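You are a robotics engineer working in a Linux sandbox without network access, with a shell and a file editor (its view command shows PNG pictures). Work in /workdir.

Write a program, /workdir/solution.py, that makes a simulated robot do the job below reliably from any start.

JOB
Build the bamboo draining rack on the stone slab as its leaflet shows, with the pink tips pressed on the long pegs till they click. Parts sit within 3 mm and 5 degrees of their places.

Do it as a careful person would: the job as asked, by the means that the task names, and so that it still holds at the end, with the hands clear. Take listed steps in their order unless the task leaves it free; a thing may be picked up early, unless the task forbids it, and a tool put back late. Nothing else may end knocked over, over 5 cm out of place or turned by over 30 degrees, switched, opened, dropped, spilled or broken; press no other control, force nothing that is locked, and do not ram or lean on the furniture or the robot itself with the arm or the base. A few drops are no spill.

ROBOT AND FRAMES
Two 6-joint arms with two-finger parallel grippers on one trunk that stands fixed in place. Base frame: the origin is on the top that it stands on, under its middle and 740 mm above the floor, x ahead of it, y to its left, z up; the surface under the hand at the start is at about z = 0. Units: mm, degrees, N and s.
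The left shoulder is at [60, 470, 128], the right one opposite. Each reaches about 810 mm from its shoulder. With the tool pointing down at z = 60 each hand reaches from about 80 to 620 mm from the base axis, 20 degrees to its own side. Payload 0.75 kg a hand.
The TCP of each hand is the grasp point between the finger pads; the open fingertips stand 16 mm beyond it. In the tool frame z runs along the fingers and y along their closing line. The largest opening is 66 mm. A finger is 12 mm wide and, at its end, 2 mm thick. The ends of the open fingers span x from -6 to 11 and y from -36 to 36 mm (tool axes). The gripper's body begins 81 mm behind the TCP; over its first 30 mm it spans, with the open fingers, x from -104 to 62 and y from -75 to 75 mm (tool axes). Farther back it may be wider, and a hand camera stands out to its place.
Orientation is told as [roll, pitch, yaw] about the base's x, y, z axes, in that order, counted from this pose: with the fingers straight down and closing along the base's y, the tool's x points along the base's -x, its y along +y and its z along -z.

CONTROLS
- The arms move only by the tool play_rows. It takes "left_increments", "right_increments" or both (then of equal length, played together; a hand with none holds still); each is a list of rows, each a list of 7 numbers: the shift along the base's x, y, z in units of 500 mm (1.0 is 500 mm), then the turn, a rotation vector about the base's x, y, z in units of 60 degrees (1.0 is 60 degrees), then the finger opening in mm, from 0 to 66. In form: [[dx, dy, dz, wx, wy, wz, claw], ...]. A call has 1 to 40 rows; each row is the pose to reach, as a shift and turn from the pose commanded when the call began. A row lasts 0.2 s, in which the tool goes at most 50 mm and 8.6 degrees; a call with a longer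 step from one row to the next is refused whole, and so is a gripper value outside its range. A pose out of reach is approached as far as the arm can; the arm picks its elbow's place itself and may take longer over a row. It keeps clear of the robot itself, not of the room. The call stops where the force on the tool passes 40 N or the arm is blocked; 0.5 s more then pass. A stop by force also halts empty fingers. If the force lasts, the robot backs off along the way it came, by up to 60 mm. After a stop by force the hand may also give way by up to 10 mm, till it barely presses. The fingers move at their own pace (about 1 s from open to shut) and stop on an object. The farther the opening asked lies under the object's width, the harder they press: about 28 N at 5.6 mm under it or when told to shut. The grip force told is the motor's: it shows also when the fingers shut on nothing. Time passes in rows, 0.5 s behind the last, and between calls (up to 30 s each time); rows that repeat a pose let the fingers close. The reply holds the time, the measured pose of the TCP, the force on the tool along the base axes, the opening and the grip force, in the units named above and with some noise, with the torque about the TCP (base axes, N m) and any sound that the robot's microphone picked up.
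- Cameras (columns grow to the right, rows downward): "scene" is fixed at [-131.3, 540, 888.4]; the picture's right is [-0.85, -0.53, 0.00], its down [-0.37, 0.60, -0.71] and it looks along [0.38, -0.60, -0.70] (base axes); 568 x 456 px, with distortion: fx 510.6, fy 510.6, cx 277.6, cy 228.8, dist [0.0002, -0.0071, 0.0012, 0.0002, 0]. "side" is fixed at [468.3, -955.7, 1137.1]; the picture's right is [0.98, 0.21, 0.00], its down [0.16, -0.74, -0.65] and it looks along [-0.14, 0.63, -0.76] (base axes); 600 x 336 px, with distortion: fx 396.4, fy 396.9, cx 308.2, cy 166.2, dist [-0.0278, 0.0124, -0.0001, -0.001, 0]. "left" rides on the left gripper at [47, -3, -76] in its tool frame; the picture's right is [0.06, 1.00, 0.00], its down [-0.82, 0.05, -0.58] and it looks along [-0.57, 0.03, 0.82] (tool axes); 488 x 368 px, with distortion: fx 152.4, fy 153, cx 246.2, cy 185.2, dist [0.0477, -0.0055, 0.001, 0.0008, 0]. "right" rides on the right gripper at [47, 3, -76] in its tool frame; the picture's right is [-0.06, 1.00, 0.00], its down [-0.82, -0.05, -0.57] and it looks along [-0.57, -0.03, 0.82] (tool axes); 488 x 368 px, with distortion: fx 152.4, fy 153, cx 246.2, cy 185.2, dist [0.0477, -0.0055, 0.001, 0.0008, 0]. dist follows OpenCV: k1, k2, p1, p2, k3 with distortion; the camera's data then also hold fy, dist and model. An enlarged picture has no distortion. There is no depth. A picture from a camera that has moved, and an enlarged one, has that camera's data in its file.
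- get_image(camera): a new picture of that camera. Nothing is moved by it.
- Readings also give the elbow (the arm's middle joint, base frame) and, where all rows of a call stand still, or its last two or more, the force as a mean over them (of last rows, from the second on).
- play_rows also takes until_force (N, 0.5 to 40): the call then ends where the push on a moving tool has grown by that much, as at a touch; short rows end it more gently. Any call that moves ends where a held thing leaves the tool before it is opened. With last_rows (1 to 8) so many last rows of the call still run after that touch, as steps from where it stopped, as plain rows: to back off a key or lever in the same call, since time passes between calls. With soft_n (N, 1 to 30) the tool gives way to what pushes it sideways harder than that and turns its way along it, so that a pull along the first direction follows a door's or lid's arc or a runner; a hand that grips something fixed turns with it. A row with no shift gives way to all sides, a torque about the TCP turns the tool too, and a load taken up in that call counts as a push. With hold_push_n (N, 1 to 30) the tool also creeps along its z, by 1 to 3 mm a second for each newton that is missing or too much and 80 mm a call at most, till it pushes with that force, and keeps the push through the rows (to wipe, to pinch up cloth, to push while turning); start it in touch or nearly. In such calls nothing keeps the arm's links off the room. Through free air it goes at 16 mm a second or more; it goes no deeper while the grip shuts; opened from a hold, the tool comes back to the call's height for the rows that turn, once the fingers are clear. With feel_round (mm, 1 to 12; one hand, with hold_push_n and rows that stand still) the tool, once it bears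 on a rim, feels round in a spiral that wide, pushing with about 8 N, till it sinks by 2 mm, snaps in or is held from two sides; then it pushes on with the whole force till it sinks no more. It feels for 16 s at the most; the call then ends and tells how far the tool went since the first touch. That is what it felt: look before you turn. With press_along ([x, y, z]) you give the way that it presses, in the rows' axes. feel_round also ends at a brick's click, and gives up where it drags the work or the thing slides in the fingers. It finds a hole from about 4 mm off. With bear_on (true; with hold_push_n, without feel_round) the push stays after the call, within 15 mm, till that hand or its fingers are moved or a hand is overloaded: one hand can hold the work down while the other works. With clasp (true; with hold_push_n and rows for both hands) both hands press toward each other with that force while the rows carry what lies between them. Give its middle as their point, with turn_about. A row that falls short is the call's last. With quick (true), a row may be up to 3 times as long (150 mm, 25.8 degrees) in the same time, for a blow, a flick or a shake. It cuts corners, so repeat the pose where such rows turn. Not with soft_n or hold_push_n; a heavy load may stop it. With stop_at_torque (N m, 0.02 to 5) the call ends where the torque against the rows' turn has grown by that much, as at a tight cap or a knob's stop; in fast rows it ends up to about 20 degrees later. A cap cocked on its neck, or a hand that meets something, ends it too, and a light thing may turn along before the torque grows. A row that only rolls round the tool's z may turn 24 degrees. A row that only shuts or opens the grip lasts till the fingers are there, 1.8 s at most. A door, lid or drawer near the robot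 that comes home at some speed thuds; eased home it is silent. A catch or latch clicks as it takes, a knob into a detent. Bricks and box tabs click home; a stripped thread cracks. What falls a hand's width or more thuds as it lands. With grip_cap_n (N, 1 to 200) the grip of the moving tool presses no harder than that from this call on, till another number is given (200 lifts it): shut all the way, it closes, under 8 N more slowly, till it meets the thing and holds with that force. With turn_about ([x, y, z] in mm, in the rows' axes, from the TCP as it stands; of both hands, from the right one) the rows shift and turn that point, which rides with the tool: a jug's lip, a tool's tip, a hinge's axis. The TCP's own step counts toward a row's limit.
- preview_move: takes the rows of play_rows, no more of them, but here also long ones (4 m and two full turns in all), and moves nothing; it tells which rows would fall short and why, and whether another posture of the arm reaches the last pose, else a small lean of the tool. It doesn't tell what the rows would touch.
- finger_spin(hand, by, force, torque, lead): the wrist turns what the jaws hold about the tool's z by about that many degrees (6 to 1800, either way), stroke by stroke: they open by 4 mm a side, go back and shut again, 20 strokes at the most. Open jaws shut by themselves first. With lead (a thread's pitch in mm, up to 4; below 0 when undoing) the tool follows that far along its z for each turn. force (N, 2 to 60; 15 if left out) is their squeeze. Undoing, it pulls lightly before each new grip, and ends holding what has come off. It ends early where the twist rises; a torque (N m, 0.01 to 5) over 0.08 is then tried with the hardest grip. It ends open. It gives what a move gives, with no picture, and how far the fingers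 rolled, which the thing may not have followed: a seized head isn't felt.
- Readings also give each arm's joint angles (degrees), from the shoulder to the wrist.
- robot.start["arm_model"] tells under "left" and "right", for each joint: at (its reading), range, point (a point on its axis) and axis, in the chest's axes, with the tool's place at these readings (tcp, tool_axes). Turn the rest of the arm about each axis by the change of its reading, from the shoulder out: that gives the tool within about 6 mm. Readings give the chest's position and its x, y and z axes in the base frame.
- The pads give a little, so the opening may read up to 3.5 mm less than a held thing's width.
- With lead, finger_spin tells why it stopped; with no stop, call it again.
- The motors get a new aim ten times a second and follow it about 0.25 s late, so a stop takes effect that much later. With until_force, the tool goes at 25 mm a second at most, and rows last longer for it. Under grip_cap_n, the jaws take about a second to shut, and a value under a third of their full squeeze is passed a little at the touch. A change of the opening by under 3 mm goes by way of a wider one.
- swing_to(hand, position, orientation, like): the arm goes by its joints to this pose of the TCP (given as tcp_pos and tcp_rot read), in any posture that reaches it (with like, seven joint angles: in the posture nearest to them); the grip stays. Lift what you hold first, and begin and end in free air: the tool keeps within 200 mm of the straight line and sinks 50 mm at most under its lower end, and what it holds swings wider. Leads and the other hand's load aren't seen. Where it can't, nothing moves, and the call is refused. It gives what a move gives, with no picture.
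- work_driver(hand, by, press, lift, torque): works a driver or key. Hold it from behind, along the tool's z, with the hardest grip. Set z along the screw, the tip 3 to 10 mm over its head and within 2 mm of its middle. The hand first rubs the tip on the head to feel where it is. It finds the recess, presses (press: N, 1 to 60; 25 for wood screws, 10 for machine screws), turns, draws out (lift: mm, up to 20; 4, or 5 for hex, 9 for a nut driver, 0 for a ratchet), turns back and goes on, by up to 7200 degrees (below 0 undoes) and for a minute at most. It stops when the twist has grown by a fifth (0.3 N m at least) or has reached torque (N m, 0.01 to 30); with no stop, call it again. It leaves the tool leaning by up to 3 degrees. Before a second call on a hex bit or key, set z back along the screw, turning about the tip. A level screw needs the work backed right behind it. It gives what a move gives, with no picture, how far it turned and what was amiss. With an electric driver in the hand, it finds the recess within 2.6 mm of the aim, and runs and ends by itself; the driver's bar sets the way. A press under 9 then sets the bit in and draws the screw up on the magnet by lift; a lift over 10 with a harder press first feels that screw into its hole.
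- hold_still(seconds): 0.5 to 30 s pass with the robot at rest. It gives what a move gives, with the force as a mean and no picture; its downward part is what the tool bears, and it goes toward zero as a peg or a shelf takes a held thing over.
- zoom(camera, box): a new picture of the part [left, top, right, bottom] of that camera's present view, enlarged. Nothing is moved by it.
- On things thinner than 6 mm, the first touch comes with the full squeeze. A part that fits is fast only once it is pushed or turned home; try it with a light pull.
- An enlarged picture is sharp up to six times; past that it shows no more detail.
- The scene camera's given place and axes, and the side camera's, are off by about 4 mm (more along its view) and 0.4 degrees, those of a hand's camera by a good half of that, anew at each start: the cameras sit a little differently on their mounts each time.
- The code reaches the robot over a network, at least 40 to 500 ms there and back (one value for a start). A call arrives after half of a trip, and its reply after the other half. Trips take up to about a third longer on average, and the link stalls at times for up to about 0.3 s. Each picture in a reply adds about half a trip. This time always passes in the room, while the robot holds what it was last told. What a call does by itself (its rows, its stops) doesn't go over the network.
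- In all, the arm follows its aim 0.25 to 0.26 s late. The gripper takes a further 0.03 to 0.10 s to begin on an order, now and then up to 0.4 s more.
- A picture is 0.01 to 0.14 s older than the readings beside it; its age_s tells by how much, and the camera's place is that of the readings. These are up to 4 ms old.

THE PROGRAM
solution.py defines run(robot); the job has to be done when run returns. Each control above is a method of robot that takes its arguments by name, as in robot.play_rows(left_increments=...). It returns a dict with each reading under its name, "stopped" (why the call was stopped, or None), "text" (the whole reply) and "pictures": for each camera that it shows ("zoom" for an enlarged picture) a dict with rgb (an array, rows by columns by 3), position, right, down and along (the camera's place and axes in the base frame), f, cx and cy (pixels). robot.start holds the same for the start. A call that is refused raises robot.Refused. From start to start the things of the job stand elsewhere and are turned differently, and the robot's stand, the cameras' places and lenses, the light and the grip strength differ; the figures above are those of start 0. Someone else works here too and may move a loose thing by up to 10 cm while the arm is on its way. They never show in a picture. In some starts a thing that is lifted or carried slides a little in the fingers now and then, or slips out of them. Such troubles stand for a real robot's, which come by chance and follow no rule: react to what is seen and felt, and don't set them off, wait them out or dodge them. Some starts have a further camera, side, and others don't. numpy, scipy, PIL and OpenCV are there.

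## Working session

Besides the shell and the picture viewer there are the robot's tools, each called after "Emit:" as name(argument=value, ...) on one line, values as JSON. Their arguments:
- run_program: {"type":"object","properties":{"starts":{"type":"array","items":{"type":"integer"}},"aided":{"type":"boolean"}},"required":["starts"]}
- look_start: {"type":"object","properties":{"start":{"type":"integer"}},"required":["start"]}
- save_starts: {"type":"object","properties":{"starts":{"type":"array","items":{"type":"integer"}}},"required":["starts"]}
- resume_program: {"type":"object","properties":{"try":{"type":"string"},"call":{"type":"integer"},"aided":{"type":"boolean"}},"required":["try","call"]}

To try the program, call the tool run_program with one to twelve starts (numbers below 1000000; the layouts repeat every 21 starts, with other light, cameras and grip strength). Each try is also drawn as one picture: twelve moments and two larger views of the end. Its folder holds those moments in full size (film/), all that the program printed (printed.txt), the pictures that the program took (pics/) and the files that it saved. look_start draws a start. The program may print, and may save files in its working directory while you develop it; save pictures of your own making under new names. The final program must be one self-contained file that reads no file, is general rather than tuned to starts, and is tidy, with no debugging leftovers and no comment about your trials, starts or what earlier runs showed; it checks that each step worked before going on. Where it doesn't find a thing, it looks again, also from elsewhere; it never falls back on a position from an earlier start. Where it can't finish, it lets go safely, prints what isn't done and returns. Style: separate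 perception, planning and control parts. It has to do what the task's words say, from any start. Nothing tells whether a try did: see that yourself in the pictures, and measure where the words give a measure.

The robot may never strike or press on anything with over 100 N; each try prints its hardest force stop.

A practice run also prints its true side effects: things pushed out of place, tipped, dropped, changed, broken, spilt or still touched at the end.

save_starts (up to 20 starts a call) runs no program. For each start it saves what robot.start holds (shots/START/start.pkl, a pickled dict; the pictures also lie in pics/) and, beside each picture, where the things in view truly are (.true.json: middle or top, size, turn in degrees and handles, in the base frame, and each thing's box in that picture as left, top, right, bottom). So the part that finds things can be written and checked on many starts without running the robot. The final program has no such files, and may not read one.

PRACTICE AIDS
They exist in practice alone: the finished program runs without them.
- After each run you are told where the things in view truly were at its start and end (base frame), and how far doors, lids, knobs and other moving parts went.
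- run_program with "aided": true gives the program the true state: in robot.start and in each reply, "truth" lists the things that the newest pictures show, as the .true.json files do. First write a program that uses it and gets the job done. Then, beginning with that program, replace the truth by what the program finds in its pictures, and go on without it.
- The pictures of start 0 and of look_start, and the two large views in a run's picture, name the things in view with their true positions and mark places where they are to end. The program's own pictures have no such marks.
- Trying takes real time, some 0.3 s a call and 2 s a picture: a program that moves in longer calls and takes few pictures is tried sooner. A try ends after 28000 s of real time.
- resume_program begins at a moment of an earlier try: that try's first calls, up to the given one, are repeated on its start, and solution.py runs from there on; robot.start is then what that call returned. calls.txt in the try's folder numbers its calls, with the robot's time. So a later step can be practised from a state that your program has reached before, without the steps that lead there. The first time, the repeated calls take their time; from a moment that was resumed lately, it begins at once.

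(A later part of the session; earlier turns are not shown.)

```bash
cd /workdir && sed -n 600,720p runs/047_start111/log.txt | cut -c1-230
```

```text
  inserted True w10.5 F[-0.  0.  2.] err[-0.59  0.02 -0.3   0.13  0.06  0.19] tool [0.61 0.17 0.18]
  released
    look 622 r f326 0.1s sl7 ra8 ra9 ba9 ba9 ba8 ba9 L6 L9 S9 S7
  RESULT short peg [-0.38  0.25 -0.53  0.08  0.4   0.19] true-belief [-2.86 -1.15] z[20.0, 100.0]
== checkpoint 622 short peg
PICK c624 t1140 right short peg at [ 380. -424.    6.] cost 0.1 tilt 0 yaw 4 spin 165 aside -0 at [ 0.  0. 54.] tool [-0.  0. -1.]
    look 627 r f152 0.2s sl9 ra9 pl9 ho6 S9 S9 cu2
    look 627 r f152 0.0s ho6 S9 S9
    look 627 r f152 0.0s ho0
    look 627 r f152 0.0s ho0 S9
    look 627 r f152 0.0s ho1 S9 S0
    look 627 r f152 0.0s ho0 S0 S0
    look 628 r f444 0.0s ho5 S9 S9
   glide w31.5 F[-1.  0. -0.] off[ 0.63 -0.22 -0.44] dq [ 0.06 -0.11  0.04 -0.    0.13 -0.07]
   glide w10.6 F[ 0.  0. -0.] off[-3.05 -1.41 -1.92] dq [ 0.1   0.34 -0.82  0.12  0.37  0.11]
  held [ 0.59  0.01 -0.24 -0.    0.06 -0.12] w10.6 F[ 0.  0. -0.] off[-3.05 -1.41 -1.92]
    look 636 r f152 0.0s ra9 ra9 pl8 ba7 ba8 ba8 S9 S9 ti6
    look 636 r f465 0.0s ra9 ba9 ba9 S8
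   SIGHT4 short peg 0.90 slid [-0.19 -0.11 -0.13 -0.27  0.51 -0.02]
 INSERT [ 0. 50. 20.] stretch 0.82 w10.6 F[3. 3. 0.] err[ 0.66 -1.24 40.04  0.32 -0.12  0.  ]
    look 640 r f152 0.1s sl7 ra6 ra9 pl9 ba7 ba8 ba4 ba6 L5 S7 S4 ti9 ti8
    look 640 r f462 0.1s sl9 ra9 ra9 ba9 ba9 S7
    look 640 r f152 0.0s S9
    look 640 r f462 0.0s S7
   SIGHT2 short peg 0.86 slid [ 4.1   0.2   6.46 -0.44 -6.2   0.04]
   glide w10.6 F[1. 1. 1.] err[ 0.82 -0.08 30.84 -0.01 -0.23 -0.  ] dq [ 0.02  0.19  0.27 -0.11 -0.26  0.03]
    look 642 r f462 0.1s sl4 ra9 ra9 ba9 ba9 S6
   glide w10.6 F[1. 1. 7.] err[ 1.12 -1.08 30.83 -0.17 -0.42 -0.02] dq [ 0.08  0.35  0.32 -0.05 -0.22  0.07]
   glide w10.6 F[2. 0. 7.] err[ 1.92 -1.7  30.75 -0.32 -0.66 -0.24] dq [ 0.09  0.4   0.21 -0.03  0.13 -0.12]
   glide w10.6 F[-0. -0.  7.] err[ 0.98 -1.32 30.34 -0.24 -0.54 -0.23] dq [ 0.11  0.45  0.06 -0.04  0.09 -0.1 ]
   glide w10.6 F[ 1. -1. 13.] err[ 1.72 -2.16 30.14 -0.25 -0.54 -0.13] dq [ 0.16  0.24  0.34 -0.04  0.01  0.05]
   lower 20.0 w10.6 F[-2. -2. 14.] err[ 4.48 -3.   29.6  -0.49 -1.22 -0.26]
   feel w10.6 F[ 1.  0. 17.] err[ 3.32 -2.54 25.28 -0.29 -1.17 -0.34]
   lower 20.0 w10.6 F[-2. -3. 13.] err[ 0.93 -2.74 24.94 -0.17 -0.42 -0.11]
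   feel w10.6 F[-0. -1. 14.] err[ 1.71 -3.32 22.42  0.14 -0.44 -0.38]
   lower 20.0 w10.6 F[ 0. -1.  8.] err[-1.01 -0.12 22.27 -0.31 -0.26 -0.21]
   feel w10.6 F[ 1. -0. 11.] err[-2.62 -0.81 19.94 -0.09  0.1  -0.78]
   lower 0 w10.6 F[-4. -9. 16.] err[-7.98 -3.36  1.8  -0.09  0.53 -0.55]
   feel w10.6 F[-2. -8. 12.] err[-10.72  -3.78  -2.54   0.33   1.35  -0.9 ]
  inserted True w10.6 F[-2. -8. 12.] err[-10.72  -3.78  -2.54   0.33   1.35  -0.9 ] tool [11.47 -1.14  1.67]
  released
    look 660 r f328 0.1s sl6 ra9 ra9 pl9 ba1 ba9 ba7 ba1 S9 S1
  recover w31.6 F[ 0.  0. -1.] off[ -1.68  -1.76 -10.62]
## c660 t1233 setback: the short peg isn't where it was
SEEK short peg [ 354.25 -146.1    17.54] [([250.0, -90.0, 60.0], -14.0, 0), ([350.0, -90.0, 60.0], -14.0, 0), ([334.0, -417.0, 46.0], -101.0, 0), ([351.0, -165.0, 55.0], -1.0, 86)]
    look 664 r f152 0.1s sl9 ra7 ra7 pl6 ba4 ba7 ba6 ba6 L9 L9 S8 S9 S0 ti8
    look 665 r f465 0.1s sl9 ra6 ra5 pl8 ba2 ba9 ba7 ba9 L6 L5 S7 S9 S0
    look 665 r f465 0.0s S3
  RESULT short peg [-10.79  -3.9   -2.44   0.33   1.35  -0.9 ] true-belief [ -3.77 -19.68] z[45.0, 65.0]
    look 666 r f463 0.1s sl9 ra6 ra5 pl7 ba3 ba7 ba7 ba9 L7 L3 S8 S9 S0 ti8
    look 666 r f463 0.0s S2
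    look 670 r f152 0.1s sl9 ra9 ra6 pl7 ba3 ba5 ba4 ba6 L9 S9 ti6 ti9 ti9
    look 671 r f463 0.1s sl8 ra9 ra9 pl8 ba4 ba9 ba9 ba9 L5 L9 S8 S2
    look 671 r f463 0.0s S1
  RESULT short peg [-10.82  -3.7   -2.44   0.12   1.32  -0.9 ] true-belief [ -3.49 -19.81] z[45.0, 65.0]
    look 672 r f463 0.1s sl8 ra8 ra8 pl8 ba4 ba9 ba9 ba9 L4 L9 L9 S8 S4
    look 676 r f152 0.1s sl9 ra8 ra8 pl8 ba4 ba7 ba5 ba4 L9 L7 S6 S3 ti7 ti8 ti9
    look 677 r f463 0.1s sl9 ra7 ra9 pl8 ba0 ba9 ba9 ba9 L9 L3 L9 S7 S7 S4 ti8
  RESULT short peg [-9.99 -3.53 -2.54 -0.23  2.33 -0.9 ] true-belief [ -3.49 -21.37] z[45.0, 65.0]
    look 678 r f463 0.1s sl9 ra7 ra9 pl8 ba0 ba9 ba9 ba9 L9 L4 L7 S9 S7 S3 ti9
   merit short peg [ 299.92 -129.29   45.31] [-1.   -0.    0.01] [0.74 0.23]
 FOUND [ 299.92 -129.29   45.31] [-1.   -0.    0.01] [([250.0, -90.0, 60.0], -14.0, 0), ([350.0, -90.0, 60.0], -14.0, 0), ([334.0, -417.0, 46.0], -101.0, 0), ([351.0, -165.0, 55.0], -1.0, 86)]
== checkpoint 679 short peg
 EXAMINED [ 299.92 -129.29   45.31] [-1.   -0.    0.01] False
PICK c681 t1250 right short peg at [ 340. -129.   45.] cost 14.5 tilt 90 yaw -180 spin 0 aside 0 at [ 3.  0. 45.] tool [-0.01 -0.   -1.  ]
    look 684 r f152 0.1s sl9 ra9 ra8 pl8 ba3 ba9 ba8 ba9 ho9 L9 L3 S9 S9
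    look 685 r f444 0.1s ra7 ra9 pl9 ba0 ba9 ba9 S8 S7
   glide w31.6 F[-0.  1. -0.] off[ 0.15 -1.79 -1.77] dq [ 0.06 -0.08 -0.26  0.22  0.07 -0.08]
   glide w31.6 F[-0. -0.  0.] off[-1.13 -0.4  -1.54] dq [ 0.05 -0.11 -0.16 -0.35  0.03  0.07]
  recover w32.0 F[ 0.  1. -0.] off[-0.52 -3.5  -2.07]
## c689 t1279 setback: the short peg isn't where it was
SEEK short peg [ 340.6  -129.03   44.81] [([250.0, -89.0, 60.0], -14.0, 0), ([350.0, -90.0, 60.0], -14.0, 0), ([334.0, -417.0, 46.0], -101.0, 0), ([351.0, -167.0, 53.0], -1.0, 82)]
    look 693 r f152 0.1s sl9 ra8 ra9 pl8 ba9 ba6 ba5 ba6 L9 L9 S6 S7 S8 ti8 ti7
    look 694 r f465 0.1s sl9 ra6 ra9 pl8 ba7 ba9 ba9 ba6 L8 S9 S7 S0
    look 694 r f465 0.0s S0
    look 698 r f152 0.1s sl7 ra7 ra9 pl8 ba4 ba6 ba2 ba5 ho9 L9 L9 L7 S6 S9 S7 ti5 ti6 ti8 ti8
    look 699 r f463 0.2s ra7 ra9 pl7 ba8 ba9 ba6 ba9 L9 L4 L9 L2 S4 S9 S8 ti7 ti9
 FOUND [ 299.31 -128.95   41.35] [-1.   -0.    0.01] [([250.0, -89.0, 60.0], -14.0, 0), ([350.0, -90.0, 60.0], -14.0, 0), ([334.0, -417.0, 46.0], -101.0, 0), ([351.0, -167.0, 53.0], -1.0, 82)]
== checkpoint 699 short peg
 EXAMINED [ 299.31 -128.95   41.35] [-1.   -0.    0.01] False
PICK c701 t1292 right short peg at [ 337. -417.    6.] cost 0.1 tilt 0 yaw 4 spin 150 aside -0 at [ 0.  0. 54.] tool [ 0.  0. -1.]
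    look 704 r f152 0.0s sl9 ra7 ra9 pl9 ho4 S9 cu3
    look 704 r f152 0.0s ho4 S9
    look 704 r f152 0.0s ho0
    look 704 r f152 0.0s ho0 S0
    look 704 r f152 0.0s ho0 S0
    look 704 r f152 0.0s ho0 S0
    look 705 r f441 0.0s ho4 S9
   glide w31.9 F[ 3.  1. -0.] off[-1.01  0.11 -1.51] dq [-0.15 -0.03 -0.31  0.16  0.28 -0.1 ]
   glide w10.3 F[-1. -0. -1.] off[-3.75 -1.12 -2.65] dq [-0.01  0.08 -0.65  0.15 -0.04 -0.03]
  held [-1.14 -0.01 -1.31 -0.   -0.04  0.15] w10.3 F[-1. -0. -1.] off[-3.75 -1.12 -2.65]
    look 713 r f152 0.1s sl4 ra7 ra9 pl7 ba6 ba9 ba8 ba2 L9 L9 S9 S9 S9 ti6 ti7
    look 713 r f462 0.1s sl0 ra6 ba7 ba9 ba8 S2 S8 S0
   SIGHT4 short peg 0.92 slid [ 0.74  0.01 -1.77 -0.35  0.44  0.01]
 INSERT [ 0. 50. 20.] stretch 0.81 w10.3 F[2. 2. 0.] err[ 1.15 -1.31 41.63 -0.   -0.28 -0.12]
    look 717 r f152 0.1s sl9 ra6 ra9 pl9 ba5 ba9 ba9 L7 S9 S6 S9 ti8
    look 717 r f462 0.1s sl5 ra5 ra9 ba9 ba9 ba9 S4 S9
    look 717 r f152 0.0s S7
    look 717 r f462 0.0s S4
   SIGHT2 short peg 0.57 slid [-0.08  0.02  0.16  0.03  0.01  0.  ]
   glide w10.3 F[-1.  1.  4.] err[ 1.94  0.52 33.28 -0.05 -0.84  0.18] dq [-0.05  0.66  0.02 -0.11  0.15  0.15]
    look 719 r f462 0.1s sl6 ra4 ra9 ba8 ba9 ba9 S7 S0
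   glide w10.3 F[-0.  1.  3.] err[ 3.02  2.16 31.95 -0.02 -0.9   0.1 ] dq [-0.26  0.57  0.19 -0.16  0.13 -0.12]
   glide w10.3 F[2. 4. 6.] err[ 4.43  2.85 29.44  0.25 -0.73  0.39] dq [-0.24  0.02  0.55 -0.39  0.1   0.25]
   glide w10.3 F[-0. -0.  1.] err[-2.56  1.99 22.52  0.03  0.55 -0.  ] dq [-0.23 -0.13 -0.59  0.08  0.18 -0.26]
   glide w10.3 F[1. 4. 2.] err[-0.79 -2.56 22.1   0.02  0.56 -0.11] dq [ 0.29 -0.65  0.13  0.09 -0.03  0.16]
   lower 20.0 w10.3 F[0. 0. 4.] err[-0.   -3.61 21.93 -0.29 -0.24 -0.09]
   lower 0 w10.3 F[-1. -2. 18.] err[ 6.1  -3.27 18.04 -0.61 -2.18 -0.17]
   feel w10.3 F[-0. -1. 15.] err[ 7.49 -2.54 14.82 -0.37 -1.92 -0.27]
  inserted False w10.3 F[-0. -1. 15.] err[ 7.49 -2.54 14.82 -0.37 -1.92 -0.27] tool [ -6.9   -4.53 -14.64]
   glide w10.3 F[ 0. -1. -2.] err[ 3.37 -4.75 22.51 -0.75 -0.88  0.02] dq [ 0.04 -0.47 -0.41  0.58 -0.07  0.07]
  recover w10.3 F[ 0. -1. -2.] err[ 3.37 -4.75 22.51 -0.75 -0.88  0.02]
## c728 t1362 setback: the short peg doesn't go in
== checkpoint 729 short peg
    look 734 r f152 0.0s ra5 ra8 pl7 ba6 ba4 S7 S9
    look 734 r f462 0.0s ra6 ba6 ba9 S7
   SIGHT4 short peg 0.76 slid [ 3.21  0.06  1.64 -0.16  4.38  0.01]
  recover w10.3 F[-2. -2. -0.] err[ 42.33 -54.19  47.45   1.91  -4.05  30.  ]
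## c734 t1368 setback: the short peg has slid in the fingers
== checkpoint 735 short peg
    look 740 r f152 0.1s sl6 ra5 ra9 pl5 ba8 ba9 ba9 ba7 L7 L9 S9 S6 S8 S9
```

```bash
cd /workdir && cat dev/x6.py | head -120; ls runs/047_start111/ov | sed -n 1,400p | tr '\n' ' ' | cut -c1-3000
```

```text
RESUME=None
STOP=0
class _Stop(BaseException): pass
def _maybe(b,*a):
    _C['n']=_C.get('n',0)+1
    if STOP and _C['n']>STOP: raise _Stop()
_wrap(Builder,'advance',_maybe)
_run,_Builder=run,Builder
def _builder(robot):
    b=_C['B']=restore(robot,*RESUME) if RESUME else _Builder(robot)
    if RESUME: Builder.survey=lambda s:None
    return b
def run(robot):
    robot=Count(robot); b=_builder(robot)
    try:
        try: b.survey(); b.build()
        except (Trouble,Stuck) as reason: _print('giving up:',reason); b.recover(f'giving up {reason}')
        b.finish()
    except _Stop: pass
    except Exception: log(traceback.format_exc()); _print(traceback.format_exc()[-100:])
    summary(b)
006.jpg 010.jpg 014.jpg 017.jpg 021.jpg 025.jpg 028.jpg 032.jpg 037.jpg 041.jpg 044.jpg 048.jpg 052.jpg 057.jpg 061.jpg 063.jpg 067.jpg 071.jpg 077.jpg 078.jpg 085.jpg 089.jpg 091.jpg 101.jpg 107.jpg 108.jpg 118.jpg 122.jpg 124.jpg 133.jpg 138.jpg 139.jpg 146.jpg 150.jpg 152.jpg 163.jpg 170.jpg 171.jpg 179.jpg 183.jpg 185.jpg 196.jpg 201.jpg 202.jpg 210.jpg 214.jpg 216.jpg 225.jpg 230.jpg 231.jpg 237.jpg 241.jpg 243.jpg 252.jpg 257.jpg 258.jpg 267.jpg 275.jpg 282.jpg 283.jpg 293.jpg 297.jpg 299.jpg 307.jpg 312.jpg 313.jpg 322.jpg 326.jpg 328.jpg 342.jpg 346.jpg 348.jpg 358.jpg 363.jpg 364.jpg 372.jpg 376.jpg 378.jpg 387.jpg 392.jpg 393.jpg 401.jpg 405.jpg 407.jpg 417.jpg 422.jpg 423.jpg 431.jpg 435.jpg 437.jpg 445.jpg 452.jpg 453.jpg 461.jpg 465.jpg 467.jpg 477.jpg 484.jpg 485.jpg 491.jpg 495.jpg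 497.jpg 507.jpg 513.jpg 514.jpg 521.jpg 525.jpg 527.jpg 536.jpg 541.jpg 542.jpg 548.jpg 552.jpg 554.jpg 566.jpg 571.jpg 572.jpg 580.jpg 584.jpg 586.jpg 594.jpg 599.jpg 600.jpg 608.jpg 612.jpg 614.jpg 622.jpg 627.jpg 628.jpg 636.jpg 640.jpg 642.jpg 660.jpg 664.jpg 665.jpg 666.jpg 670.jpg 671.jpg 672.jpg 676.jpg 677.jpg 678.jpg 684.jpg 685.jpg 693.jpg 694.jpg 698.jpg 699.jpg 704.jpg 705.jpg 713.jpg 717.jpg 719.jpg 734.jpg 740.jpg 744.jpg 746.jpg 758.jpg 762.jpg 763.jpg 764.jpg 768.jpg 769.jpg 775.jpg 776.jpg 784.jpg 785.jpg 789.jpg 790.jpg 796.jpg 797.jpg 801.jpg 802.jpg 807.jpg 808.jpg 812.jpg 813.jpg 819.jpg 820.jpg 829.jpg 830.jpg 839.jpg 840.jpg 848.jpg 849.jpg 855.jpg 856.jpg 864.jpg 865.jpg 878.jpg 879.jpg 883.jpg 884.jpg 889.jpg 890.jpg 894.jpg 895.jpg 900.jpg 901.jpg 905.jpg 906.jpg 911.jpg 912.jpg 916.jpg 917.jpg 922.jpg 923.jpg 927.jpg 928.jpg 
```

```bash
cd /workdir && cat dev/mont.py; python3 dev/mont.py 3 1.0 runs/047_start111/ov/{636,640,642,660,677,678}.jpg; ls runs/047_start111/pics | grep -E "^6[34]" | tr '\n' ' '
```

```text
#!/usr/bin/env python3
import sys,os
from PIL import Image, ImageDraw
def mont(files,out='/tmp/m.png',cols=3,scale=1.0):
    ims=[Image.open(f).convert('RGB') for f in files]
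    w=int(max(i.width for i in ims)*scale);h=int(max(i.height for i in ims)*scale)
    rows=(len(ims)+cols-1)//cols
    W=Image.new('RGB',(w*cols,h*rows))
    for j,(im,f) in enumerate(zip(ims,files)):
        im=im.resize((int(im.width*scale),int(im.height*scale)),Image.LANCZOS)
        ImageDraw.Draw(im).text((2,2),os.path.basename(f)[:-4],fill=(255,255,0))
        W.paste(im,((j%cols)*w,(j//cols)*h))
    W.save(out)
if __name__=='__main__':
    mont(sys.argv[3:],cols=int(sys.argv[1]),scale=float(sys.argv[2]))
634_right.json 634_right.png 635_zoom.json 635_zoom.png 638_right.json 638_right.png 639_zoom.json 639_zoom.png 641_zoom.json 641_zoom.png 
```

View /tmp/m.png

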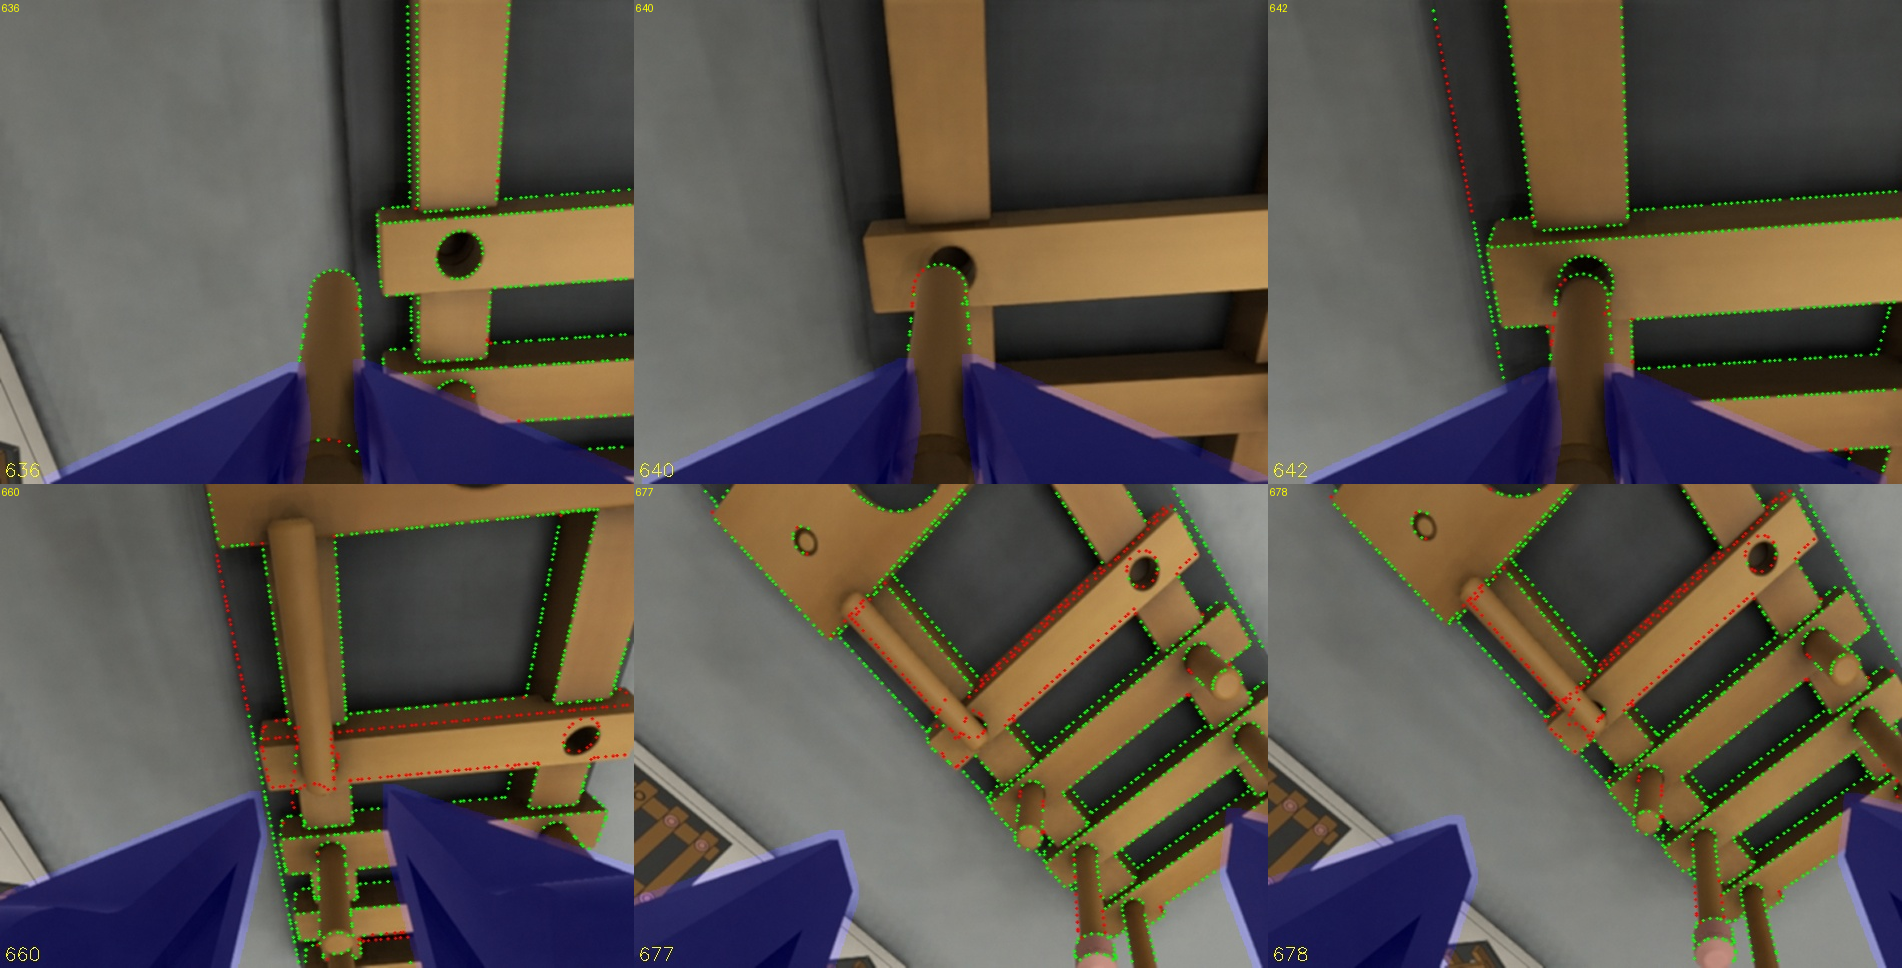

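```bash
cd /workdir && n=$(grep -n "^## c665" runs/047_start115/log.txt | cut -d: -f1); sed -n "$((n-32)),$((n+85))p" runs/047_start115/log.txt | cut -c1-200
```

```text
== checkpoint 635 short peg
PICK c637 t1079 right short peg at [ 330. -335.    6.] cost 0.2 tilt 0 yaw 104 spin 165 aside -0 at [ 0.  0. 54.] tool [ 0.01 -0.   -1.  ]
    look 640 r f152 0.1s ra9 ra8 pl8 ba9 ba9 ba9 ba9 ho5 L9 L9 S9 S8 S9 S9
    look 640 r f152 0.1s ho5 S9 S9
    look 640 r f152 0.1s ho0 S0 S0
    look 640 r f152 0.1s ho0 S0 S0
    look 640 r f152 0.1s ho0 S0 S0
    look 640 r f152 0.1s ho0 S0 S0
    look 641 r f429 0.1s ra9 pl9 ho2 S9 S9
   glide w31.6 F[ 1.  1. -0.] off[ 1.09 -0.38  0.12] dq [ 0.07 -0.16  0.21  0.15 -0.1  -0.16]
   glide w10.8 F[-2. -1. -2.] off[-1.91 -1.62 -2.43] dq [-0.01  0.01 -0.53  0.2   0.18  0.09]
  held [-0.11  0.02  0.1  -0.    0.05 -0.26] w10.8 F[-2. -1. -2.] off[-1.91 -1.62 -2.43]
    look 649 r f152 0.1s ra9 ra9 pl8 ba7 ba9 ba5 L9 S8 S9 ti7
    look 649 r f462 0.0s ra9 ba9 ba8 S8 S7
   SIGHT4 short peg 0.89 slid [ 0.09 -0.03 -1.45  0.2   0.22 -0.01]
 INSERT [ 0. 50. 20.] stretch 0.82 w10.8 F[4. 3. 1.] err[ 0.18 -2.42 39.05  0.15  0.04 -0.08]
    look 653 r f152 0.1s sl8 ra7 ra9 pl9 ba7 ba9 ba6 L9 S4 S6 ti7 ti8
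    look 653 r f462 0.1s sl9 ra9 ra7 ba9 ba9 S8
    look 653 r f152 0.0s S8
    look 653 r f462 0.0s S8
   SIGHT2 short peg 0.87 slid [ 2.24  0.1   8.2  -0.15 -4.88  0.  ]
   glide w10.8 F[0. 2. 2.] err[ 2.61  0.96 30.87 -0.06 -0.43  0.13] dq [-0.17  0.14  0.33 -0.15 -0.06 -0.01]
    look 655 r f462 0.1s sl4 ra9 ra9 ba9 ba9 S7
   glide w10.8 F[-0.  0.  5.] err[ 2.33  0.11 31.21 -0.17 -0.73 -0.  ] dq [-0.04  0.49  0.16 -0.19  0.07  0.01]
   glide w10.8 F[ 0. -0.  6.] err[ 1.7  -0.68 30.81 -0.22 -0.53 -0.11] dq [ 0.01  0.38  0.25 -0.04 -0.06 -0.09]
   glide w10.8 F[-2. -2.  8.] err[ 1.26 -1.01 30.32 -0.24 -0.43 -0.01] dq [ 0.04  0.33  0.23  0.02 -0.07  0.02]
   glide w10.8 F[ 1. -1. 11.] err[ 0.28 -1.28 29.71 -0.15 -0.41 -0.1 ] dq [ 0.17  0.39  0.03 -0.06  0.    0.09]
   lower 20.0 w10.8 F[-2. -2. 10.] err[ 1.15 -1.84 24.61 -0.21 -0.53 -0.08]
   feel w10.8 F[-0. -2. 10.] err[-2.65 -2.3  19.09  0.1   0.27 -0.54]
   lower 0 w10.8 F[-2. -4. 12.] err[-4.1  -2.9   0.9  -0.1   0.32 -0.38]
  inserted True w10.8 F[-2. -4. 12.] err[-4.1  -2.9   0.9  -0.1   0.32 -0.38] tool [ 4.61 -1.79 -1.24]
  recover w31.6 F[-0. -0. -3.] off[ -2.64  -3.43 -18.57]
## c665 t1139 setback: the right arm fell short of its aim
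== checkpoint 666 short peg
PICK c668 t1140 right short peg at [ 338. -379.    6.] cost 0.1 tilt 0 yaw 13 spin 165 aside 0 at [ 0.  0. 54.] tool [ 0.  0. -1.]
    look 671 r f152 0.1s ra7 ra9 pl9 ba4 ho4 S9 cu8
    look 671 r f152 0.0s ho4 S9
    look 671 r f152 0.0s ho0
    look 671 r f152 0.0s ho0 S0
    look 671 r f152 0.0s ho1 S0
    look 671 r f152 0.0s ho0 S0
    look 672 r f424 0.0s ra8 ho5 S9
   glide w31.6 F[2. 1. 1.] off[ 0.13  0.68 -1.23] dq [-0.1  -0.18 -0.07 -0.03  0.26 -0.06]
   glide w10.8 F[-1. -1. -1.] off[-3.43 -1.88 -3.96] dq [ 0.01 -0.11 -0.73  0.21  0.14 -0.19]
  held [-1.51 -0.   -1.36 -0.   -0.48  0.03] w10.8 F[-1. -1. -1.] off[-3.43 -1.88 -3.96]
    look 680 r f152 0.1s ra7 ra9 ba6 ba8 ba6 L7 S0 S9 S8 S9 ti9
    look 680 r f465 0.0s ra9 ba8 ba9 ba8 L6 S9
   SIGHT4 short peg 0.91 slid [-0.32 -0.09 -1.4   0.07  0.18 -0.  ]
 INSERT [  0. -50.  20.] stretch 0.73 w10.8 F[-0.  1.  2.] err[ 1.54  0.21 46.01 -0.25 -0.75  0.14]
    look 684 r f152 0.1s sl9 ra5 ra9 pl8 ba8 ba6 S0 S7
    look 684 r f462 0.1s sl9 ra9 ra9 pl9 ba9 ba7 S8
   SIGHT2 short peg 0.79 slid [-0.3   0.12  0.1  -0.02 -0.12  0.01]
   glide w10.8 F[-0.  1.  0.] err[-0.41  0.04 26.87  0.13  0.14 -0.09] dq [ 0.07 -0.13 -0.04 -0.09  0.01  0.  ]
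    look 686 r f465 0.0s sl9 ra9 ra9 ba9 S6
   glide w10.8 F[-0.  0. -1.] err[-0.88  0.23 24.95  0.15  0.26 -0.2 ] dq [ 0.06 -0.17 -0.08 -0.08 -0.04 -0.12]
   glide w10.8 F[-0. -1. -2.] err[-1.43 -0.23 24.46  0.05  0.37 -0.1 ] dq [ 0.05 -0.19 -0.15  0.05 -0.03 -0.06]
   glide w10.8 F[ 1.  1. -0.] err[-0.78 -0.22 24.66  0.05  0.17  0.01] dq [ 0.06 -0.13 -0.19 -0.    0.15  0.07]
   lower 20.0 w10.8 F[-0. -1. -1.] err[-0.98  0.08 19.25  0.06  0.17  0.03]
   lower 0 w10.8 F[ 0. -1.  1.] err[-1.07 -0.24 -1.17 -0.    0.07  0.03]
  inserted True w10.8 F[ 0. -1.  1.] err[-1.07 -0.24 -1.17 -0.    0.07  0.03] tool [ 1.06 -0.24  1.18]
  released
    look 696 r f336 0.1s sl9 ra7 ra8 pl9 ba9 ba9 ba8 ba9 L8 S1 S8 S6
  RESULT short peg [-0.85 -0.64 -1.09 -0.33  0.79 -0.08] true-belief [-2.01 -2.16] z[20.0, 100.0]
== checkpoint 696 short peg
PICK c698 t1194 right short peg at [ 352. -133.   21.] cost 0.1 tilt 0 yaw 60 spin -180 aside 0 at [ 0.  0. 54.] tool [ 0.   -0.01 -1.  ]
    look 701 r f152 0.1s sl9 ra9 ra8 pl9 ba6 ba8 ba9 ba7 L7 S0 S9 S9
    look 702 r f463 0.1s sl9 ra9 ra9 pl9 ba8 ba9 ba9 S0 S6
  recover w31.6 F[-3. -3. -2.] off[-2.53 -0.73 -0.27]
## c702 t1197 setback: the short peg isn't where it was
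SEEK short peg [ 351.78 -132.64   20.89] [([346.0, -164.0, 53.0], 1.0, 82), ([349.0, -86.0, 60.0], 1.0, 0), ([249.0, -85.0, 60.0], 1.0, 0), ([249.0, -131.0, 60.0], -14.0, 0)]
    look 706 r f152 0.1s sl9 ra9 ra9 pl8 ba8 ba9 ba6 ba5 L9 L9 L9 S0 S9 S8 S7 ti6 ti4
    look 707 r f462 0.1s sl9 ra8 ra9 pl9 ba9 ba9 ba7 ba9 L9 L8 S0 S9 S8 S8 ti8
    look 707 r f462 0.0s S2
    look 708 r f486 0.0s sl9 ra9
  RESULT short peg [-4.47 -2.21  0.91 -0.44  0.39 -0.38] true-belief [ -5.53 -31.6 ] z[41.0, 66.0]
    look 709 r f465 0.2s sl9 ra8 ra9 pl9 ba8 ba9 ba9 ba9 L9 L9 S0 S9 S8 S8 ti9
    look 709 r f465 0.0s S3
    look 713 r f152 0.1s ra6 ra8 pl8 ba8 ba2 ba2 ba9 ho9 L9 L9 S0 S9 S2 cu9 ti3 ti6
    look 714 r f462 0.1s sl5 ra7 ra9 pl9 ba8 ba7 ba5 ba5 L9 L9 S0 S9 S7 ti7 ti8
    look 714 r f462 0.0s S4
    look 715 r f475 0.1s sl9 ra8 ra9 pl9 ho9 S0
    look 715 r f475 0.0s S0
  RESULT short peg [-4.47 -2.21  0.91 -0.44  0.39 -0.38] true-belief [ -5.48 -31.2 ] z[41.0, 66.0]
    look 716 r f462 0.2s sl5 ra7 ra9 pl9 ba9 ba7 ba5 ba5 L9 L9 S0 S9 S5 ti7 ti8
    look 716 r f462 0.0s S4
    look 720 r f152 0.1s sl9 ra8 ra8 pl7 ba7 ba7 ba6 ba4 L9 L7 S4 ti8 ti8 ti8
    look 721 r f463 0.1s sl9 ra9 ra9 pl9 ba6 ba9 ba9 ba9 L9 L7 L8 S5 S7 S8 S9 ti8
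 FOUND [ 350.33 -132.86   60.64] [ 0.   -0.03  1.  ] [([346.0, -164.0, 53.0], 1.0, 82), ([349.0, -86.0, 60.0], 1.0, 0), ([249.0, -85.0, 60.0], 1.0, 0), ([249.0, -131.0, 60.0], -14.0, 0)]
== checkpoint 721 short peg
PICK c723 t1212 right short peg at [ 351. -133.   21.] cost 0.3 tilt 0 yaw 75 spin 15 aside 0 at [ 0.  0. 54.] tool [-0.   -0.03 -1.  ]
    look 726 r f152 0.1s sl9 ra9 ra9 pl8 ba6 ba8 ba9 ba9 L9 L8 S1 S8 S9 S9 ti7 ti9
    look 727 r f457 0.1s sl9 ra9 ra7 ba9 ba9 ba9 S0 S9
  recover w31.6 F[-1. -0.  0.] off[-0.86  1.27  3.8 ]
## c727 t1216 setback: the short peg isn't where it was
SEEK short peg [ 351.81 -132.88   20.65] [([346.0, -164.0, 53.0], 1.0, 82), ([349.0, -86.0, 60.0], 1.0, 0), ([249.0, -85.0, 60.0], 1.0, 0), ([249.0, -131.0, 60.0], -14.0, 0)]
    look 731 r f152 0.1s sl9 ra9 ra9 pl8 ba6 ba8 ba7 ba3 L9 L9 L9 S1 S9 S8 S7 ti6 ti5
    look 732 r f462 0.1s sl9 ra8 ra9 pl9 ba9 ba9 ba8 ba9 L9 L9 S1 S8 S8 S9 ti8
    look 732 r f462 0.0s S2
    look 736 r f152 0.1s sl3 ra8 ra9 pl9 ba5 ba5 ba3 ba3 ho9 L9 L9 S0 S9 S6 S8 ti8 ti3 ti9 ti8
    look 737 r f463 0.1s sl9 ra7 ra9 pl8 ba9 ba9 ba7 ba6 L9 L9 L9 L9 S0 S9 S6 S7 ti7 ti8 ti9 ti7
    look 737 r f463 0.0s S1
    look 741 r f152 0.1s sl9 ra8 ra8 pl8 ba8 ba9 ba6 ba4 L9 S4 ti6 ti8 ti8
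    look 742 r f465 0.1s sl9 ra9 ra9 pl8 ba9 ba6 ba9 ba9 L9 L6 S3 S7 S6 ti9
   merit short peg [ 346.02 -171.49   57.55] [-1.   -0.    0.03] [0.39 0.69]
   merit short peg [301.48 -83.77  48.61] [-1.    0.    0.02] [0.42 0.17]
    look 746 r f152 0.1s sl9 ra9 ra5 pl9 ba6 ba6 ba8 ba9 L9 L9 S9 S9 S9 ti8
   merit short peg [ 347.06 -186.2    57.99] [-1.  0.  0.] [0.39 0.38]
   merit short peg [300.9  -83.82  48.65] [-1.  0.  0.] [0.42 0.16]
    look 750 r f152 0.1s sl4 ra9 ra6 pl6 ba8 ba7 ba3 ba6 ho9 L7 L9 S9 S7 cu9 ti2
   merit short peg [ 346.18 -171.96   57.38] [-1.   -0.    0.02] [0.29 0.5 ]
   merit short peg [ 346.35 -142.09   51.51] [-0.99  0.01  0.1 ] [0.37 0.6 ]
    look 755 r f152 0.1s sl9 ra6 ra9 pl9 ba6 ba4 ba5 ba8 ho6 S2 S9 S8 cu8
    look 759 r f152 0.0s ra7 ra9 pl8 ba6 ba5 ba3 ba5 ho9 L9 L9 cu9 ti7 ti6
    look 763 r f152 0.0s sl8 ra8 ra8 pl9 ba6 ba3 ho9 L9 L7 ti9 ti8
    look 766 r f152 0.1s sl8 ra7 ra9 pl8 ba7 ba9 ba8 ba7 L9 L9 S0 S9 ti6 ti9 ti9
   glide w65.5 F[ 1. -0.  1.] off[-0.1   0.2  -2.22] dq [-0.04 -0.22 -0.07  0.03 -0.11 -0.14]
    look 770 r f152 0.1s sl9 ra8 ra7 pl8 ba8 ba6 ba6 ba6 L9 L9 S9 ti8 ti8 ti7 ti9
   glide w65.5 F[ 0. -0. -0.] off[-0.38 -1.62 -1.4 ] dq [ 0.07  0.01 -0.23  0.19 -0.18  0.08]
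```

```bash
cd /workdir && cat src/70_arm.py; diff dev/src_043/80_job.py src/80_job.py | grep -n -A12 -B3 "supports" | head -50
```

```text
# ======================================================================== control: one arm

FRICTION = np.array([0.27, 0.7, -0.6, 0.7, 0.3, 0.45]) * DEG
STIFFNESS = np.array([100e3, 245e3, 210e3, 200e3, 75e3, 100e3])
ROW_SHIFT, ROW_TURN, MOST_ROWS = 45.0, 8.0 * DEG, 40


class Trouble(Exception):
    """A step didn't work out."""


def reading(reply, side):
    rotation = Rotation.from_euler("xyz", reply[side + "_tcp_rot"], degrees=True).as_matrix()
    return pose(reply[side + "_tcp_pos"], rotation @ TOOL_DOWN)


def shaking(sizes):
    """Joint offsets that swing to and fro across the friction band, so that the joints follow their aim."""
    return (np.asarray(sizes) * (-1.0) ** np.arange(len(sizes))[::-1])[:, None] * FRICTION


class Sag:
    """Learns how far each joint's command has to lie from its aim: a small offset and a part due to weight."""

    def __init__(self, chain):
        self.chain = chain
        self.value = np.tile([0, -0.14 * DEG], (6, 1))
        self.cov = np.tile(np.diag(np.square([0.08 * DEG, 0.04 * DEG])), (6, 1, 1))

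    def features(self, q):
        return np.c_[np.ones(6), self.chain.weights(q)]

    def at(self, q):
        return np.sum(self.value * self.features(q), 1)

    def learn(self, q, miss):
        features = self.features(q)
        lever = np.einsum("jab,jb->ja", self.cov, features)
        gain = lever / (np.sum(lever * features, 1) + (0.11 * DEG) ** 2)[:, None]
        self.value += gain * np.clip(miss, -0.4 * DEG, 0.4 * DEG)[:, None]
        self.cov -= gain[:, :, None] * lever[:, None, :]
        self.cov[:, 0, 0] += (0.015 * DEG) ** 2


class Arm:
    """Drives one soft arm to true poses."""

    SETTLE = np.linspace(1.7, 0.5, 10)

    def __init__(self, robot, belief, side):
        self.robot, self.side = robot, side
        self.chain = Chain(robot.start["arm_model"][side], np.array(robot.start["chest position"]))
        self.command = reading(robot.start, side)
        self.eye = HandEye(robot, belief, side, self.chain, self.command)
        self.hand, self.linkage, self.sag = self.eye.hand, self.eye.linkage, Sag(self.chain)
        self.reply, self.grip, self.held, self.setbacks = robot.start, WIDE_OPEN, None, 0
        self.aim, self.trim, self.clicked = self.linkage.q, np.zeros(6), False

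    def tool(self):
        return self.hand.pose()

    def width(self):
        return self.reply[self.side + "_grip_width"]

    def strained(self):
        return np.linalg.norm(self.reply[self.side + "_wrist_force"]) > 11

    def lost_hold(self):
        return self.held is not None and self.width() < girth(self.held.shape, inverse(self.held.value)) - 5

    def joints_for(self, tool):
        return self.linkage.joints_for(tool @ inverse(self.hand.value))

    def tool_at(self, q):
        return self.linkage.tool_at(q) @ self.hand.value

    def command_for(self, q):
        return self.chain.tool(q + self.sag.at(q))

    def bearing(self, point, force):
        """The joint offsets that make the arm push with a force at a point."""
        return self.chain.twists(self.linkage.q).T @ np.r_[force, np.cross(point, force)] / STIFFNESS

    def commands_for(self, joints):
        """The poses to command for these joint readings, with further ones between those that lie far apart."""
        commands, last = [], self.chain.joints(self.command)
        for aim in joints:
            q = aim + self.sag.at(aim) + self.trim
            step = to_twist(inverse(self.chain.tool(last)) @ self.chain.tool(q))
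            count = int(max(np.linalg.norm(step[:3]) / ROW_SHIFT, np.linalg.norm(step[3:]) / ROW_TURN) * 1.1) + 1
            commands += [self.chain.tool(last + (q - last) * (i + 1) / count) for i in range(count)]
            last = q
        return commands

    def rows_to(self, commands):
        """Rows for the given poses, with the turn counted on past half a round."""
        rows, turned = [], np.zeros(3)
        for command in commands:
            short = turn_of(command[:3, :3] @ self.command[:3, :3].T)
            turned = min(short, short - 2 * np.pi * unit(short), key=lambda way: np.linalg.norm(way - turned))
            rows.append(np.r_[(command[:3, 3] - self.command[:3, 3]) / 500, turned / (60 * DEG), self.grip].tolist())
        return rows

    def reaches(self, tool):
        """Asks the robot whether it would go all the way down to a true pose, with a little to spare."""
        above = [self.joints_for(attainable(self.chain, tool, height)) for height in range(124, 39, -12)]
        last = [self.joints_for(raised(tool, height)) for height in range(24, -5, -4)] + shaking([1.8] * 8)
        lead = self.commands_for(above[:1])
        rows = self.rows_to(lead[::-(len(lead) // 20 + 1)][::-1] + [self.command_for(q) for q in above[1:] + list(last)])
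        try:
            short = self.robot.preview_move(**{self.side + "_increments": rows}).get(self.side + " hand would fall short")
        except self.robot.Refused:
            return True
        return all(int(row) < len(rows) - 10 for row in re.findall(r"\d+", str(short).split("(")[0]))

    def send(self, control, command, **arguments):
        """Makes one call that is to end with the given pose commanded, and takes in the reply."""
        try:
            self.reply = control(**arguments)
        except self.robot.Refused as refusal:
            raise Trouble(f"a move of the {self.side} arm was refused: {refusal}") from refusal
        self.command = command
        self.clicked |= any(sound in self.reply["text"] for sound in ("snap", "click"))
        self.eye.follow(reading(self.reply, self.side), self.width())
        if self.reply["stopped"]:
            raise Trouble(f"the {self.side} arm was stopped: {self.reply['stopped']}")
        if self.lost_hold():
            raise Trouble(f"the {self.held.kind} has slipped out of the fingers")
        if "out of reach" in self.reply["text"]:
            raise Trouble(f"the {self.side} arm fell short on its way")

    def play(self, joints):
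        """Commands these joint readings, one a row."""
        joints = np.clip(joints, *(self.chain.limits + (2 * DEG, -2 * DEG)).T)
        commands, self.aim = self.commands_for(joints), joints[-1]
        while commands:
            rows = list(itertools.takewhile(lambda row: np.linalg.norm(row[3:6]) * 60 < 160, self.rows_to(commands[:MOST_ROWS])))
            self.send(self.robot.play_rows, commands[len(rows) - 1], **{self.side + "_increments": rows})
            commands = commands[len(rows):]

    def anchor(self, q):
        """Sets the command outright: rows only add to it, so a stop or a shortfall leaves it unknown."""
        self.command, self.aim, self.trim = self.command_for(q), q, np.zeros(6)
        angles = Rotation.from_matrix(self.command[:3, :3] @ TOOL_DOWN).as_euler("xyz", degrees=True)
        self.send(self.robot.swing_to, self.command, hand=self.side, position=self.command[:3, 3].tolist(),
                  orientation=angles.tolist(), like=self.reply[self.side + "_joint angles"])

    def follow(self, tools):
        """Goes through true poses in free air."""
        self.play([self.joints_for(tool) for tool in tools])
        if np.linalg.norm((self.tool() - self.tool_at(self.aim))[:3, 3]) > 18:
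            raise Trouble(f"the {self.side} arm fell short of its aim")
        self.anchor(self.aim)

    def glide(self, tool, step=8.0, settle=True):
        """A short, straight move with the friction shaken out on the way; to settle, the shaking dies down slowly."""
        start = self.tool()
        twist = to_twist(inverse(start) @ tool)
        count = int(max(np.linalg.norm(twist[:3]) / step, np.linalg.norm(twist[3:]) / (3 * DEG))) + 1
        joints = [self.joints_for(start @ from_twist(twist * (i + 1) / count)) for i in range(count)]
        sizes = np.r_[np.full(count, 1.5), self.SETTLE[:len(self.SETTLE) * settle], 0]
        self.play(np.array(joints + [joints[-1]] * (len(sizes) - count)) + shaking(sizes))
        if settle and np.abs(self.aim - self.linkage.q).max() < 0.8 * DEG:
            self.sag.learn(self.aim, self.aim - self.linkage.q)

    def correct(self):
        """Offsets the commands of the joints that stay well off their aims, till the arm next travels."""
        miss = self.aim - self.linkage.q
        self.trim += np.where(np.abs(miss) > 0.2 * DEG, 0.6 * np.clip(miss, -0.8 * DEG, 0.8 * DEG), 0)

        self.grip = float(opening)
        self.play([self.aim] * 3)

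    def relax(self):
        """Takes the push out of the joints."""
        self.play([self.linkage.q] * 2)

    def draw_out(self, height):
        """Rises slowly and without strain, so that the held part doesn't jam in a hole."""
        self.relax()
        self.glide(raised(self.tool(), height), 2.5, settle=False)
47->                 self.scene.suppose(thing, thing.pose() @ pose(UP * LONG_PEG, turn((np.pi, 0, 0))))
48->             view.eye.observe(view.picture, [thing])
49-209c222
50:<             return np.mean([support[thing] for support in supports if thing in support] or [0]), supports[0]
51----
52:>             return np.mean([support[thing] for support in supports if thing in support] or [0]), supports[1] | supports[0]
53-419a433,443
54->     def fish(self, thing):
55->         """Takes a hemmed-in tip any way round and lays it in the open; False if no arm can."""
56->         while thing.kind == "tip" and not thing.upright() and (move := self.planner.scoop(thing)).cost < self.daring:
57->             self.engage(move.arm)
58->             if move.arm.reaches(thing.pose() @ move.grasp):
59->                 self.pick(move.arm, thing, move.grasp)
60->                 self.lay_aside(move.arm)
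61->                 return True
62->             self.planner.shun(move.arm, thing.pose() @ move.grasp, FAR)
63->         return False
64-> 
```

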